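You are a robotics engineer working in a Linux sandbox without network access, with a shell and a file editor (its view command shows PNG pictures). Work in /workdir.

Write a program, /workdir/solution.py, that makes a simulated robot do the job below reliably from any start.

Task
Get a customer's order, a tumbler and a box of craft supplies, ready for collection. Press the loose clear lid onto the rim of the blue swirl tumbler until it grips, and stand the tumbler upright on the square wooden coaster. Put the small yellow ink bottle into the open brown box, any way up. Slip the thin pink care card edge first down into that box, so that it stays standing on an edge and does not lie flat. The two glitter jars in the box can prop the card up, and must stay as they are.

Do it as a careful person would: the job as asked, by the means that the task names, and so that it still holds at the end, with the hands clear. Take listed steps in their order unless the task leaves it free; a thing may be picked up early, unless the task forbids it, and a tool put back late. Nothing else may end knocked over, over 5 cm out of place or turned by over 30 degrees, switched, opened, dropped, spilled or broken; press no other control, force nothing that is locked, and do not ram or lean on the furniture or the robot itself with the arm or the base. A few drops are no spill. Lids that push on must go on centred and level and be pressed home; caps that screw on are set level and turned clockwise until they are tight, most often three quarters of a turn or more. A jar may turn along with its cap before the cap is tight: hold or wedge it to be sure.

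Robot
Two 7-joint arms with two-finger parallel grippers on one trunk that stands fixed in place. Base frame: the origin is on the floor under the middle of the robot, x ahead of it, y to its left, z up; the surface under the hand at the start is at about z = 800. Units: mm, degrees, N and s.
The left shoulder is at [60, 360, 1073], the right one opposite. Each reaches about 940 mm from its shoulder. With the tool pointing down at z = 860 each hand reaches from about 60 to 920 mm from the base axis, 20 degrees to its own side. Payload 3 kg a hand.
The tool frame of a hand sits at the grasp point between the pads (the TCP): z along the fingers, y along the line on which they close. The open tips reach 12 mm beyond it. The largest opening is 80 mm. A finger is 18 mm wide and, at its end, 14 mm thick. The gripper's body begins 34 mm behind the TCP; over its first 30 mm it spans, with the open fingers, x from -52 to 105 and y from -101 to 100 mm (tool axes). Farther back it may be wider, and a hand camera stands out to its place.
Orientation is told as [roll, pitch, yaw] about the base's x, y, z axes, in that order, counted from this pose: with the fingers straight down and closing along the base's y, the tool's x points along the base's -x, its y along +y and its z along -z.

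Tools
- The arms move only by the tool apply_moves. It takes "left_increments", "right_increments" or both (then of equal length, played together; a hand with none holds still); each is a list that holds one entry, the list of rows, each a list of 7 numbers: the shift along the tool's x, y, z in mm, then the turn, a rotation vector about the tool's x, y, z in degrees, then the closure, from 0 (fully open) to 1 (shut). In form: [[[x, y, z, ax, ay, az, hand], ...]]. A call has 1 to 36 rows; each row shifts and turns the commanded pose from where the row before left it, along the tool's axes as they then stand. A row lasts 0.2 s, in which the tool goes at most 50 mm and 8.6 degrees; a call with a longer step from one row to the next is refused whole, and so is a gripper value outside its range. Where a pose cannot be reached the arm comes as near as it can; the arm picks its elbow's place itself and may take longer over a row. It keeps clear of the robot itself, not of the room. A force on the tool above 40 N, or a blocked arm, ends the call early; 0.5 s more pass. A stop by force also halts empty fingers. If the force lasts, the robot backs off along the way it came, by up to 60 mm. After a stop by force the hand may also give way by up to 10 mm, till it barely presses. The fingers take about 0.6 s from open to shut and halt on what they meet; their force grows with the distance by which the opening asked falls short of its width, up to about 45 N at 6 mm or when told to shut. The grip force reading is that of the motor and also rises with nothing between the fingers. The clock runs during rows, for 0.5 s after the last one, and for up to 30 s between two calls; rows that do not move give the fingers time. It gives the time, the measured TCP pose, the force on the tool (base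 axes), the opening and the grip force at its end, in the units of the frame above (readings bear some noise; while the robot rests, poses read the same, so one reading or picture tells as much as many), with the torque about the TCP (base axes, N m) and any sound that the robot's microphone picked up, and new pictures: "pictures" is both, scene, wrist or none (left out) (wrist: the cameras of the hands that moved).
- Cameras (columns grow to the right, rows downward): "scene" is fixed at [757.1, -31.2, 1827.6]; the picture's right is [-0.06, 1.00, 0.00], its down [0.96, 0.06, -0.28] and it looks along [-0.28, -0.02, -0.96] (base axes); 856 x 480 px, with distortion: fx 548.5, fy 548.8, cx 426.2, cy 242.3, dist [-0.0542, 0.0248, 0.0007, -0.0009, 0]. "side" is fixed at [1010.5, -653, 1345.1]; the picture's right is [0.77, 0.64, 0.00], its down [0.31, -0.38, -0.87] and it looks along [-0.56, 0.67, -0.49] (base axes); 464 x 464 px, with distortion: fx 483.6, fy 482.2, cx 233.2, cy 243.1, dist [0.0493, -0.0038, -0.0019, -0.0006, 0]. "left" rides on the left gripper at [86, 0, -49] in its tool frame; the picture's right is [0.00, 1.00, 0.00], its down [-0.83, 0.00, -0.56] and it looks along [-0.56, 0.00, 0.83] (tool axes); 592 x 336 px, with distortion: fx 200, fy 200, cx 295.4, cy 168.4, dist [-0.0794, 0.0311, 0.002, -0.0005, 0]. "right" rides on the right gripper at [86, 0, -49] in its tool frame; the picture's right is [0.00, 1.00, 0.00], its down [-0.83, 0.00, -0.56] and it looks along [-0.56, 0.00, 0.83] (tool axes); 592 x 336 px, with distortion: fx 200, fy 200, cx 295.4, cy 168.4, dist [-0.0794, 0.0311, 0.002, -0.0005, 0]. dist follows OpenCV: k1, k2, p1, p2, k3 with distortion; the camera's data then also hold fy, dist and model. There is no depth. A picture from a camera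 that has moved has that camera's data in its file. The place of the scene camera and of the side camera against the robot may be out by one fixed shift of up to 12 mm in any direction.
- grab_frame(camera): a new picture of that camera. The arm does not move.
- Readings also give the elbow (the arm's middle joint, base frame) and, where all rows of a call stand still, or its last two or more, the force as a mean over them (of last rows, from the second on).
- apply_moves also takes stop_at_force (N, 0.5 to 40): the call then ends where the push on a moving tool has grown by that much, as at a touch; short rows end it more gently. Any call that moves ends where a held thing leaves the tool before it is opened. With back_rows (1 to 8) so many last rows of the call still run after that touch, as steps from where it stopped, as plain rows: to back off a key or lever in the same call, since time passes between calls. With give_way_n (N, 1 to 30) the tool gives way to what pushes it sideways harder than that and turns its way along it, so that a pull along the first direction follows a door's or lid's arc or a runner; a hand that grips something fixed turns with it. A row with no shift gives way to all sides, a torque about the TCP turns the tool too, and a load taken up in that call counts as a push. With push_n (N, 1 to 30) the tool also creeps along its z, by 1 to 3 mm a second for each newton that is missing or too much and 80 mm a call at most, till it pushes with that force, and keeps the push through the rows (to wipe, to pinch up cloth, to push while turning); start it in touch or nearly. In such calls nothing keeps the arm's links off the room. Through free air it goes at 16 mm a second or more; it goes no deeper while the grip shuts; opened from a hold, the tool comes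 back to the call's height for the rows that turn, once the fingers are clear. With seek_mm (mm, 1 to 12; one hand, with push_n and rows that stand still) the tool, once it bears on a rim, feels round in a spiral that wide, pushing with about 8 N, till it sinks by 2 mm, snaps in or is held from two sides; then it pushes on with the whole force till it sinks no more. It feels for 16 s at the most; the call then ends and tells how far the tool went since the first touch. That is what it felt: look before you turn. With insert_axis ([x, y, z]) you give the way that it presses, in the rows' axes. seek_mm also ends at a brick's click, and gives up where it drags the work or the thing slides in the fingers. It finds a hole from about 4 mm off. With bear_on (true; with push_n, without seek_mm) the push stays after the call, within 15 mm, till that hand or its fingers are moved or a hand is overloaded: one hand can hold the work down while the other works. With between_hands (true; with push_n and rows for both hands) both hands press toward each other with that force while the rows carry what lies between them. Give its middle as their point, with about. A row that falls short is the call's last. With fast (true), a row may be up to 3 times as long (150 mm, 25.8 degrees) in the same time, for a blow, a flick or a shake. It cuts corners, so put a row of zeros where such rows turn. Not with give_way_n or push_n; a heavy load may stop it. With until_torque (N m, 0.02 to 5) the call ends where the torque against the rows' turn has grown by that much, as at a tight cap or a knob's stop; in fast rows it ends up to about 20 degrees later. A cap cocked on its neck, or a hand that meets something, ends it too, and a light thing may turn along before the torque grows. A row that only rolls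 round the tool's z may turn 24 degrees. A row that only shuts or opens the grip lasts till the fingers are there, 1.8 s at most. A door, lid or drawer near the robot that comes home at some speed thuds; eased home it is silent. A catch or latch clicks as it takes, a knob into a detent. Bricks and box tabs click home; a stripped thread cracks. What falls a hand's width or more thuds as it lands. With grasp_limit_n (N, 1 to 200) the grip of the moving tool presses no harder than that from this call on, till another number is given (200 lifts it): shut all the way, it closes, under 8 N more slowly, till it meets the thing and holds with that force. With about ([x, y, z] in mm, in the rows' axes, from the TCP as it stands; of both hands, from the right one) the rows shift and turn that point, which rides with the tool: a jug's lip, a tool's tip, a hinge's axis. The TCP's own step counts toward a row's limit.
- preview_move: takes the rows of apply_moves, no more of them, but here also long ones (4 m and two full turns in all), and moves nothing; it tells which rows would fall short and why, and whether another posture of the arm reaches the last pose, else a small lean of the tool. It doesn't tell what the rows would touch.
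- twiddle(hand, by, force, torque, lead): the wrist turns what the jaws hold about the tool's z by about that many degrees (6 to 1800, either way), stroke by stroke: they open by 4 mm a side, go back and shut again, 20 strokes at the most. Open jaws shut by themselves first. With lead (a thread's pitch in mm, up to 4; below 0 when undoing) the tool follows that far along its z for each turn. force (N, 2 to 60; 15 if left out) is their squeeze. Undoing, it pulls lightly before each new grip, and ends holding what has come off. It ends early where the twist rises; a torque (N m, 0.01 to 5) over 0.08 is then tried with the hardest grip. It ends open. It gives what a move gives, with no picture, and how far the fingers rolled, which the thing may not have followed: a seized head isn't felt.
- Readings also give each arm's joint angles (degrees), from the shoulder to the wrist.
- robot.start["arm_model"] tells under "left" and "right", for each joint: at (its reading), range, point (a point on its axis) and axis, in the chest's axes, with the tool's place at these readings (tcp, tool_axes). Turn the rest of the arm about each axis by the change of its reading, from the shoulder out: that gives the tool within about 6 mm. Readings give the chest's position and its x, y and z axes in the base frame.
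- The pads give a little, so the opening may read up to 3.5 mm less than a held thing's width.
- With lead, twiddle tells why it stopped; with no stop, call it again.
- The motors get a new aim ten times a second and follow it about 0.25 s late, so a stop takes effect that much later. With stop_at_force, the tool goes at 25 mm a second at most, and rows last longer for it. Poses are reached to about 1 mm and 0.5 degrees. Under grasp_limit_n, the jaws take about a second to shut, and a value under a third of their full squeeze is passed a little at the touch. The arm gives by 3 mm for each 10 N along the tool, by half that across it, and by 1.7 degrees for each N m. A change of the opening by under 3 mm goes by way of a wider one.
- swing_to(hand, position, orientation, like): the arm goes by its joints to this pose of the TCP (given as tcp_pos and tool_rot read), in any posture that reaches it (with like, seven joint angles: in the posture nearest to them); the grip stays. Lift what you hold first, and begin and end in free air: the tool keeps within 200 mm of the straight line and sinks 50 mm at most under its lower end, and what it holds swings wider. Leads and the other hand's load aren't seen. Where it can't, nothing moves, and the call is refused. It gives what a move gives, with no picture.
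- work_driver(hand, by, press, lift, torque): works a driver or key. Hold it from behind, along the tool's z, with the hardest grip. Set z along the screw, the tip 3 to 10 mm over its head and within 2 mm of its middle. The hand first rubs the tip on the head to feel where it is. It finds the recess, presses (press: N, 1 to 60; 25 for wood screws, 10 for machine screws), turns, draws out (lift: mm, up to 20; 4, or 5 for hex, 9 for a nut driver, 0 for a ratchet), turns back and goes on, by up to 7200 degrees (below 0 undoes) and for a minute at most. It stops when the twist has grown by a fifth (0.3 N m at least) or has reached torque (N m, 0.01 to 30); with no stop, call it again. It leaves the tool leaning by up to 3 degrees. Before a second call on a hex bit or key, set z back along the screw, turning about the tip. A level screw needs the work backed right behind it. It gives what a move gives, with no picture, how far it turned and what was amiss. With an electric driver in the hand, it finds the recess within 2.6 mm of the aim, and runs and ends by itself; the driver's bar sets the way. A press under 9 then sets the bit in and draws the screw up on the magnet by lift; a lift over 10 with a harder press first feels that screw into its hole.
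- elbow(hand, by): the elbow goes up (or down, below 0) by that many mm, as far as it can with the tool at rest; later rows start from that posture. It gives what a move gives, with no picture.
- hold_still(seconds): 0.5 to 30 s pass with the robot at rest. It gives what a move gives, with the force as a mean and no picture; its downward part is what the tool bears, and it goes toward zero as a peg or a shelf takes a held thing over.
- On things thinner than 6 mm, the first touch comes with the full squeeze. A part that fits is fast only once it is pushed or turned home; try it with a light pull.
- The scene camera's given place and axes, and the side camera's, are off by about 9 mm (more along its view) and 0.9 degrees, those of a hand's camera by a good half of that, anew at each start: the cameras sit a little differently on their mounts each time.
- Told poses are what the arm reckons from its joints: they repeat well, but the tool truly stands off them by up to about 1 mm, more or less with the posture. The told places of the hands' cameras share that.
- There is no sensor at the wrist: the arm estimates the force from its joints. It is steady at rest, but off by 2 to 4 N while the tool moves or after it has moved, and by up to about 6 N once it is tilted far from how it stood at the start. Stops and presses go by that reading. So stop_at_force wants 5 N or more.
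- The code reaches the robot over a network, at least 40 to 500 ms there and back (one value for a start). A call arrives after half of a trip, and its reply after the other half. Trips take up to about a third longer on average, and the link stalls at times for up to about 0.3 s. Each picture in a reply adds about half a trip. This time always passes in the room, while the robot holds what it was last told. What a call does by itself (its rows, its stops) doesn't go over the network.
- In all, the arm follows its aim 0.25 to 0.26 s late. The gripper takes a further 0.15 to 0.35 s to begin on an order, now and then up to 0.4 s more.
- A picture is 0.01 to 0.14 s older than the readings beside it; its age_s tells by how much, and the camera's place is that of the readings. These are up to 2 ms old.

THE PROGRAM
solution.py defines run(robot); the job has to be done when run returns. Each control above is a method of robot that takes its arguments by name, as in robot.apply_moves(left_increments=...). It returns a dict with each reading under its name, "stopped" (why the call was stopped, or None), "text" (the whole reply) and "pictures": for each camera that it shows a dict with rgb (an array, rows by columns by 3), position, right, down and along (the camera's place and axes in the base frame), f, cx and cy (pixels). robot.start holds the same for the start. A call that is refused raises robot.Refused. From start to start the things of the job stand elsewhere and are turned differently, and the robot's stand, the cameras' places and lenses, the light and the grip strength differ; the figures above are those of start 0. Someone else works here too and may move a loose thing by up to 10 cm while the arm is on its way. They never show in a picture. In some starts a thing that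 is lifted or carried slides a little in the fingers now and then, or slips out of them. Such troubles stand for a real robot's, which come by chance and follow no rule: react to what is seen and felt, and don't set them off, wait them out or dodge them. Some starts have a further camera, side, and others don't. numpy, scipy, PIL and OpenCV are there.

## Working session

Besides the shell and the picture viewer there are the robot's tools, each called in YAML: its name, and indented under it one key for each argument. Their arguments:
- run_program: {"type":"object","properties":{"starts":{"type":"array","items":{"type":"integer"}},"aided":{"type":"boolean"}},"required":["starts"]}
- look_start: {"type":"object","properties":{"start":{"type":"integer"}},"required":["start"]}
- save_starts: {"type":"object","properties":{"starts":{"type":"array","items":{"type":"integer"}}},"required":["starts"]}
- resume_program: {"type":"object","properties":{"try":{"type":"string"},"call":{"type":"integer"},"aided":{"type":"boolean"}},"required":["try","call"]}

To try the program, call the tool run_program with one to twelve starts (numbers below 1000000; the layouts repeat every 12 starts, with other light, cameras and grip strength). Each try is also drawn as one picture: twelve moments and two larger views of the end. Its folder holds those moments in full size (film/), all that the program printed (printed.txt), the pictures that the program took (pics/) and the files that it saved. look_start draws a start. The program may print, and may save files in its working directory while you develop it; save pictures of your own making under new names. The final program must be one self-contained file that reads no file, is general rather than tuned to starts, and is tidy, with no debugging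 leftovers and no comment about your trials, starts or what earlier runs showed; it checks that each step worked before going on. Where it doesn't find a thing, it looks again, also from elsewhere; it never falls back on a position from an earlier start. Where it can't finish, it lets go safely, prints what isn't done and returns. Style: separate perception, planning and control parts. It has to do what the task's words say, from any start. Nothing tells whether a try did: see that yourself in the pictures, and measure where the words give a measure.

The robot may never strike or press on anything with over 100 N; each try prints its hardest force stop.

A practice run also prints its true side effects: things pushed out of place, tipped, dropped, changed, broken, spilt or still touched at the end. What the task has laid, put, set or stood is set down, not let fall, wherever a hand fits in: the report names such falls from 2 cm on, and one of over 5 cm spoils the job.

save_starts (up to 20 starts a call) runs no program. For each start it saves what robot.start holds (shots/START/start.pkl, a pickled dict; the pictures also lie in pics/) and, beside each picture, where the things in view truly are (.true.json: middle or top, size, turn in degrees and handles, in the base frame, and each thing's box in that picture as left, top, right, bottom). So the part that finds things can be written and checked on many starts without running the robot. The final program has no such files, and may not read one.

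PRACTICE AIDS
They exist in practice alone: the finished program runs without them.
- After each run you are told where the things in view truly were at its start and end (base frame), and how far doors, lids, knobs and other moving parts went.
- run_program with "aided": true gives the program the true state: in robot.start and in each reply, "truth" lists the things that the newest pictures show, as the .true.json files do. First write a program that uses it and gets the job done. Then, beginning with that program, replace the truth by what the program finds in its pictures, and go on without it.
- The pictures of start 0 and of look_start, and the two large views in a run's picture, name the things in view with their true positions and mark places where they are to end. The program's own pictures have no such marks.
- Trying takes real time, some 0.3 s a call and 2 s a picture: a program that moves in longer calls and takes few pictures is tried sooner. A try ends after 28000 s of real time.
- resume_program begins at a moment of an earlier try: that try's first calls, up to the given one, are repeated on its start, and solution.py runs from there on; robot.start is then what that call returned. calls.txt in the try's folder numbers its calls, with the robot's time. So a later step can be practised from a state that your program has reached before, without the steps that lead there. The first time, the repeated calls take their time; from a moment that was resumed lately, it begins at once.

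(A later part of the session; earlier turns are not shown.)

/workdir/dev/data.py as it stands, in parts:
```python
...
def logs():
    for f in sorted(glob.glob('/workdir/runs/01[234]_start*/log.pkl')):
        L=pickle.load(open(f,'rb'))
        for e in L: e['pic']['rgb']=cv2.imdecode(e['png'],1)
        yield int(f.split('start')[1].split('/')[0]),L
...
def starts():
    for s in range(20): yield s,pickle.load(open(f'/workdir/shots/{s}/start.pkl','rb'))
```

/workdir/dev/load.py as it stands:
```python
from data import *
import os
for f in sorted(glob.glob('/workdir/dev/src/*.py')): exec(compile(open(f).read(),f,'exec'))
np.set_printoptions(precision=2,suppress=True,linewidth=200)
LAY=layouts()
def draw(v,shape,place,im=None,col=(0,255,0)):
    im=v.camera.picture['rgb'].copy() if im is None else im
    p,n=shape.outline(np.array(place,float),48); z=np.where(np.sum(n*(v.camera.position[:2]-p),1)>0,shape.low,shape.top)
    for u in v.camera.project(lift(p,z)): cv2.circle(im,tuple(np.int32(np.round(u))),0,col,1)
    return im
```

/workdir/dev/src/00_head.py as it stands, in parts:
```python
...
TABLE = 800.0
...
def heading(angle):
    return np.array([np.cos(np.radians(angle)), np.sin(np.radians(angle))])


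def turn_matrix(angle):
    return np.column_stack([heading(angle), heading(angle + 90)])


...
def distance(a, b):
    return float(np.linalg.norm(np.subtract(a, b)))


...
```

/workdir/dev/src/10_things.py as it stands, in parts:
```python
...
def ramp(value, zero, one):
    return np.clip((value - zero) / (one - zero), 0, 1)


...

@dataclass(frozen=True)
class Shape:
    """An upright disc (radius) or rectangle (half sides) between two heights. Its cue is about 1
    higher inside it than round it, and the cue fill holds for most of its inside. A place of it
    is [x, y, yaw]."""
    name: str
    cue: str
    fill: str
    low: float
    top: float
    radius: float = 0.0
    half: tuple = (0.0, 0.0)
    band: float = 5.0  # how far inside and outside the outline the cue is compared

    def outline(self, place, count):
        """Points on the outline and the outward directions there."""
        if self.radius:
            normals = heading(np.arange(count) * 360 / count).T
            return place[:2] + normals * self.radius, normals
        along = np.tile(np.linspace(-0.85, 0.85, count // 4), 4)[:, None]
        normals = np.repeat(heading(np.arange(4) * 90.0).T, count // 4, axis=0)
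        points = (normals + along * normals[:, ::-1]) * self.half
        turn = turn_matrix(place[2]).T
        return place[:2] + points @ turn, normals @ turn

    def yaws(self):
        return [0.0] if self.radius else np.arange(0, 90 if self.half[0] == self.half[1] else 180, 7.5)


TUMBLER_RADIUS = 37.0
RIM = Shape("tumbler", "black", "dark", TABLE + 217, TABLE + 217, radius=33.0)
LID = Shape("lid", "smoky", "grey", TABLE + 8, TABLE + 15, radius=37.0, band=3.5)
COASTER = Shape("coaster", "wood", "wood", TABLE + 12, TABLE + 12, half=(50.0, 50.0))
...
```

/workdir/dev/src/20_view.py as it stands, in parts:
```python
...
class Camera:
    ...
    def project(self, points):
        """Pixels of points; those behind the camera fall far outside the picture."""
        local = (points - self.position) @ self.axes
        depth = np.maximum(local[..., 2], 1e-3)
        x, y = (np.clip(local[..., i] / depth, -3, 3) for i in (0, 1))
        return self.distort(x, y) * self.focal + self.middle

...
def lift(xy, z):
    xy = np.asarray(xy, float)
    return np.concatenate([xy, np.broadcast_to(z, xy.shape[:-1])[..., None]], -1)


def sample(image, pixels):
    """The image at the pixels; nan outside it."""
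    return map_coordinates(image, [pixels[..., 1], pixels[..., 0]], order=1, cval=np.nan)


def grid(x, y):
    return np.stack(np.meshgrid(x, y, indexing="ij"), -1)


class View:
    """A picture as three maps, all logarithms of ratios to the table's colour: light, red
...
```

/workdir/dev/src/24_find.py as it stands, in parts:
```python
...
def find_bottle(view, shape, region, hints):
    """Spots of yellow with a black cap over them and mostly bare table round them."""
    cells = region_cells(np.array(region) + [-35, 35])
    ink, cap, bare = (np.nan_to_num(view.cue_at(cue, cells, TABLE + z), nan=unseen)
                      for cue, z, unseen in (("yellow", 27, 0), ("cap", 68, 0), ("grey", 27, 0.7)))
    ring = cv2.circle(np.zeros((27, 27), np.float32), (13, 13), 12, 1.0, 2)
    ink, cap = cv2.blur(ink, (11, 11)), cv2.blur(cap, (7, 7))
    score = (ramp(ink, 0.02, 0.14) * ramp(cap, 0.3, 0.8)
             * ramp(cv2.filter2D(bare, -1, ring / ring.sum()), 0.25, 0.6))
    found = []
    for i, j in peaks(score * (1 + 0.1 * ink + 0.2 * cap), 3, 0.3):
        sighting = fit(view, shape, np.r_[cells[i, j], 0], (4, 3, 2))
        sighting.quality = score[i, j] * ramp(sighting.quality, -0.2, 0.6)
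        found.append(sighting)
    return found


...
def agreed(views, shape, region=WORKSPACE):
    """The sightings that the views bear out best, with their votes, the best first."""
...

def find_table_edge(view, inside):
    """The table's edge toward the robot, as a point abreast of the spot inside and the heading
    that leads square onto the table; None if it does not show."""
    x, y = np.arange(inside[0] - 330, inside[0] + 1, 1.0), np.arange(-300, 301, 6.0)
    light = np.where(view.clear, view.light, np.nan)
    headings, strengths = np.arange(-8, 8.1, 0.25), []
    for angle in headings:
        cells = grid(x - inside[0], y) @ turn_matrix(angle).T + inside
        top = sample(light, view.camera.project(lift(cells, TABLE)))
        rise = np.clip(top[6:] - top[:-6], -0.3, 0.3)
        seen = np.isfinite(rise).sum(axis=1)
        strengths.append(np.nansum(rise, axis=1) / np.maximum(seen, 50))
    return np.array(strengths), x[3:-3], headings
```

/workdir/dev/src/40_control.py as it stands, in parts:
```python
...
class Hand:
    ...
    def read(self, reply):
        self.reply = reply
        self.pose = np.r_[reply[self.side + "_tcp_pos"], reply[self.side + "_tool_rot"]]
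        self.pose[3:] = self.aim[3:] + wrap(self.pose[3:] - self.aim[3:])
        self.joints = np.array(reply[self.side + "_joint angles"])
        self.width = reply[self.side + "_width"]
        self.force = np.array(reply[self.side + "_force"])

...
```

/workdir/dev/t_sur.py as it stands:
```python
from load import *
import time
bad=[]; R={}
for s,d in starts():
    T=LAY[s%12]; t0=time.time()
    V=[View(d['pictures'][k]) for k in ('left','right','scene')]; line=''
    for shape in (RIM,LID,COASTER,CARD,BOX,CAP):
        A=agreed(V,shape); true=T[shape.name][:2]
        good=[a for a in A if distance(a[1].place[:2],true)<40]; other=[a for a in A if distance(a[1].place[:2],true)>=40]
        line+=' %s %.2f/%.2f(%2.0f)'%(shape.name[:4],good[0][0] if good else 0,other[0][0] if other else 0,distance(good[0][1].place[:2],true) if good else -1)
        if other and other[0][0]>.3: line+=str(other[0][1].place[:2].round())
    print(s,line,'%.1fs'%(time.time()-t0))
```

View /workdir/dev/m.png

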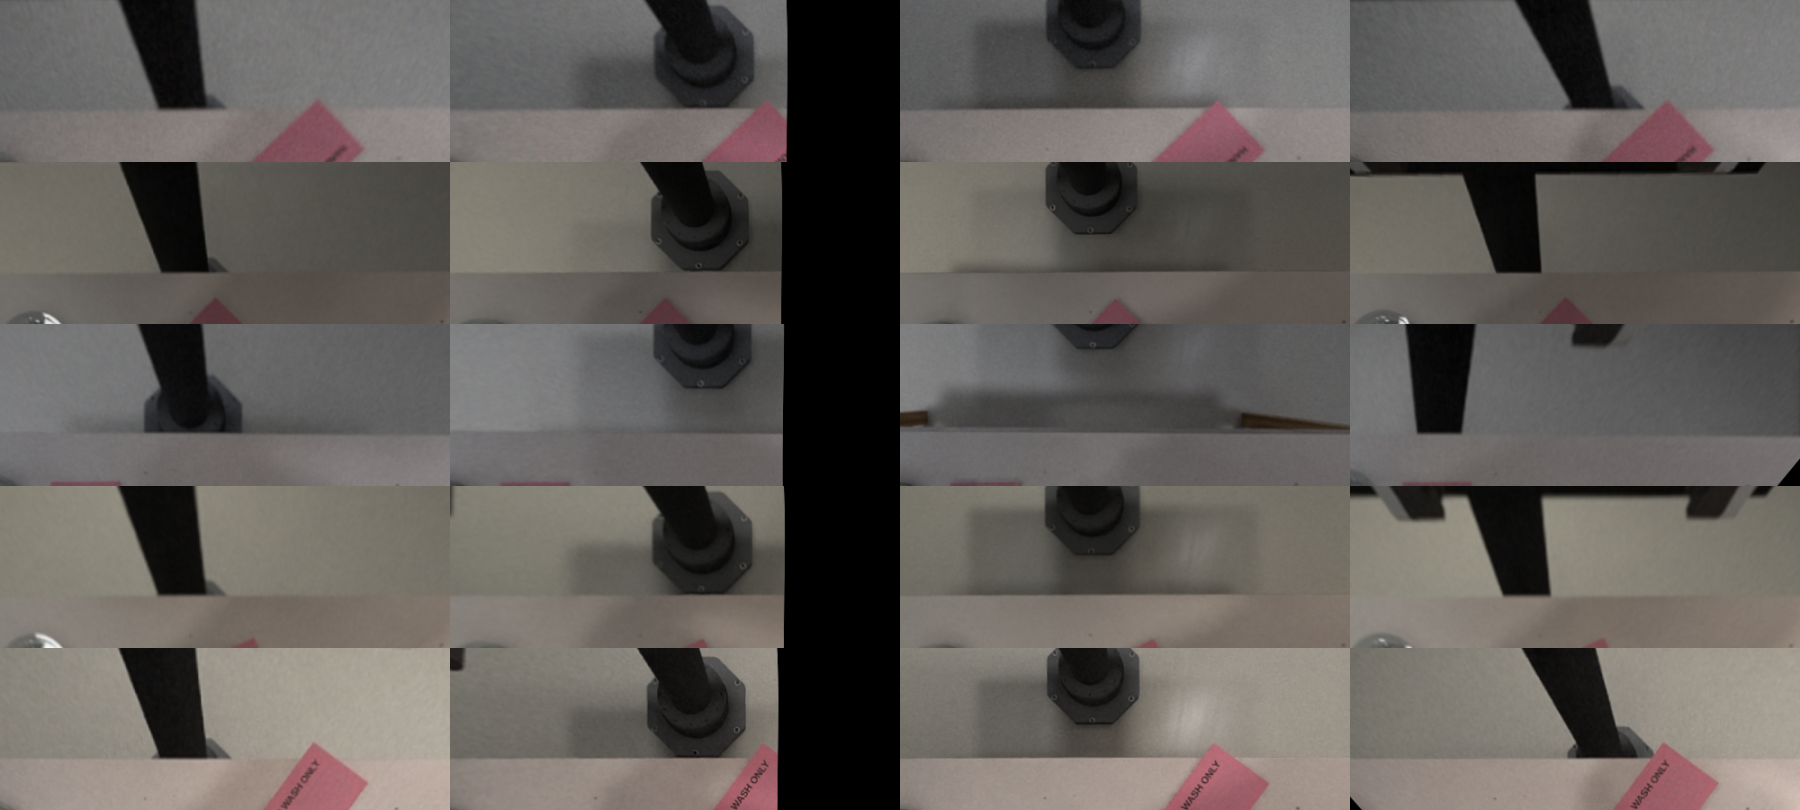

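```bash
cd /workdir/dev; python - <<'E'
s=open('src/24_find.py').read()
s=s.replace('''    score = (ramp(ink, 0.02, 0.14) * ramp(cap, 0.3, 0.8)
''','''    slant = np.linalg.norm(cells - view.camera.position[:2], axis=2) / (view.camera.position[2] - TABLE)
    expected = 0.12 + 0.3 * ramp(slant, 0.1, 0.6)  # from straight above the cap hides most of the ink
    score = (ramp(ink / expected, 0.2, 1.0) * ramp(cap, 0.3, 0.8)
''')
s=s[:s.index('def find_table_edge')]+'''@dataclass
class Edge:
    """The table's edge toward the robot: a point on it and the heading square onto the table."""
    point: np.ndarray
    inward: float

    def depth(self, xy):
        return (np.asarray(xy) - self.point) @ heading(self.inward)


def find_table_edge(views, guess, reach, width, length):
    """The straight line within reach of the guess across which the views change colour most,
    over a strip of that width and length; None if no line stands out."""
    depths, along = np.arange(-reach - width, reach + width + 1.0), np.arange(-length / 2, length / 2, 8)
    angles = guess.inward + np.arange(-4, 4.1, 0.5)
    strength = np.zeros((len(angles), len(depths) - width))
    for view, (i, angle) in itertools.product(views, enumerate(angles)):
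        pixels = view.camera.project(lift(grid(depths, along) @ turn_matrix(angle).T + guess.point, TABLE))
        change = 0
        for weight, channel in ((1, view.light), (2, view.red), (2, view.blue)):
            strip = sample(np.where(view.clear, channel, np.nan), pixels)
            change = change + weight * np.abs(cv2.blur(np.nan_to_num(strip[width:] - strip[:-width]), (5, 3)))
        line = np.minimum(change, 0.2).mean(axis=1)
        strength[i] += np.sqrt(np.maximum(line - np.median(line), 0)) / len(views)
    i, j = np.unravel_index(np.argmax(strength), strength.shape)
    crest = np.maximum(strength[i] - 0.8 * strength[i, j], 0) * (np.abs(np.arange(strength.shape[1]) - j) <= width)
    if strength[i, j] < 0.12:
        return None
    depth = np.average(depths[:-width] + width / 2, weights=crest)
    return Edge(guess.point + heading(angles[i]) * depth, angles[i])

'''
open('src/24_find.py','w').write(s)
E
python t_sur.py | sed 's/.*bott/bott/' | paste - - - -; cat > t_edge.py <<'E'
from load import *
import time
M=pickle.load(open('mounts.pkl','rb')); ims=[]
for s,d in starts():
    ex=LAY[s%12]['box'][0]-250; t0=time.time()
    e=find_table_edge([View(d['pictures'][k]) for k in ('left','right','scene')],Edge(np.array([450.,0]),0),170,12,900)
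    print(s,e and (round(e.point[0]-ex),e.inward),end='; ')
print(time.time()-t0)
for s,L in logs():
    T=LAY[s%12]; ex=T['box'][0]-250;  E=[e for e in L if e['tag']=='edge']
    e=find_table_edge([View(e['pic']) for e in L if e['tag']=='park'],Edge(np.array([450.,0]),0),170,12,900)
    print(s,e and (round(e.point[0]-ex),float(e.inward)),end=' fine ')
    for e in E:
        v=View(e['pic'],M[s,'left']); r=find_table_edge([v],Edge(np.array([ex+10.,150]),1),30,4,400); print(r and (float(round(r.point[0]-ex,1)),float(r.inward)),end='')
    V=[View(e['pic']) for e in L if e['tag']=='park']
    print([(sh.name[:3],round(float(A[0][0]),1),round(distance(A[0][1].place[:2],T[sh.name][:2]))) for sh in (RIM,LID,COASTER,CARD,BOX,CAP) for A in [agreed(V,sh)] if A])
E
python t_edge.py
```

```text
bott 1.95/0.00( 6) 1.9s	bott 0.28/0.30( 7) 1.9s	bott 1.30/0.17( 4) 1.8s	bott 1.49/0.00( 3) 1.8s
bott 0.83/0.00(18) 1.7s	bott 0.72/0.00( 2) 1.8s	bott 1.95/0.00( 6) 1.7s	bott 1.83/0.00( 8) 1.7s
bott 1.95/0.49( 9)[724. 706.] 1.6s	bott 0.98/0.42(28)[688. 764.] 1.6s	bott 1.07/0.56(11)[718. 766.] 1.7s	bott 0.65/0.00( 2) 1.7s
bott 1.30/0.65( 5)[778. 741.] 1.7s	bott 1.30/0.00( 4) 1.7s	bott 1.30/0.62( 5)[732. 694.] 1.7s	bott 1.50/0.25( 6) 1.6s
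bott 1.95/0.00(12) 1.6s	bott 1.95/0.18( 6) 1.7s	bott 1.86/0.00( 7) 1.6s	bott 1.30/0.49( 6)[ 657. -588.] 1.6s
0 (-3, np.float64(0.0)); 1 (2, np.float64(0.0)); 2 (3, np.float64(-1.0)); 3 (-6, np.float64(1.0)); 4 (157, np.float64(-1.0)); 5 (167, np.float64(0.0)); 6 (-3, np.float64(1.0)); 7 (-4, np.float64(-0.5)); 8 (170, np.float64(-1.5)); 9 (210, np.float64(0.0)); 10 (150, np.float64(-4.0)); 11 (-4, np.float64(0.0)); 12 (-9, np.float64(0.5)); 13 (198, np.float64(0.0)); 14 (36, np.float64(0.0)); 15 (4, np.float64(0.0)); 16 (-6, np.float64(0.5)); 17 (175, np.float64(-1.5)); 18 (-6, np.float64(-0.5)); 19 (-4, np.float64(0.0)); 0.30274486541748047
20 (5, -1.5) fine (1.2, 0.5)(0.7, 0.0)(-0.0, 0.5)[('tum', 1.2, 7), ('lid', 1.1, 22), ('coa', 1.3, 5), ('car', 1.9, 5), ('box', 1.7, 7), ('bot', 0.7, 8)]
21 (2, -0.5) fine (0.5, 0.0)(0.6, 0.0)(0.3, 0.0)[('tum', 1.3, 11), ('lid', 1.9, 3), ('coa', 1.8, 15), ('car', 1.9, 7), ('box', 1.9, 12), ('bot', 0.7, 20)]
22 (-1, 0.5) fine (2.4, 0.5)(1.4, 0.5)(2.2, 0.5)[('tum', 1.1, 4), ('lid', 1.8, 9), ('coa', 1.9, 12), ('car', 2.0, 11), ('box', 1.7, 17), ('bot', 0.2, 584)]
23 (-1, 0.5) fine (0.8, -0.5)(0.4, -0.5)(0.6, -0.5)[('tum', 0.7, 15), ('lid', 1.8, 5), ('coa', 1.9, 7), ('car', 2.0, 2), ('box', 1.9, 4), ('bot', 0.5, 11)]
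24 (6, -0.5) fine (1.4, -0.5)(0.5, -0.5)(0.1, -0.5)[('tum', 0.5, 10), ('lid', 1.4, 13), ('coa', 1.8, 20), ('car', 2.0, 15), ('box', 1.3, 17), ('bot', 1.3, 17)]
27 (-2, 0.0) fine (0.2, 0.5)(0.5, 1.0)(0.1, 0.5)[('tum', 1.1, 3), ('lid', 1.8, 27), ('coa', 1.3, 1), ('car', 2.0, 14), ('box', 1.6, 23), ('bot', 1.3, 5)]
28 (-12, 0.5) fine (1.3, 0.0)(1.0, 0.0)(0.5, 0.0)[('tum', 1.2, 22), ('lid', 1.8, 11), ('coa', 1.2, 25), ('car', 2.0, 1), ('box', 1.9, 4), ('bot', 0.4, 28)]
29 (-5, -2.0) fine (1.6, 0.0)(0.9, 0.0)(1.2, 0.0)[('tum', 0.8, 28), ('lid', 1.6, 20), ('coa', 1.5, 19), ('car', 2.0, 10), ('box', 1.2, 7), ('bot', 0.5, 8)]
30 (-4, 0.5) fine (2.6, 0.0)(-0.1, 1.0)(1.2, 0.5)[('tum', 1.2, 1), ('lid', 1.4, 3), ('coa', 2.0, 5), ('car', 1.8, 2), ('box', 1.6, 5), ('bot', 1.3, 2)]
31 (0, 0.0) fine (0.4, 0.0)(-0.2, 0.5)(-0.8, -0.5)[('tum', 1.1, 13), ('lid', 1.8, 10), ('coa', 1.5, 8), ('car', 2.0, 7), ('box', 1.9, 10), ('bot', 1.3, 16)]
```

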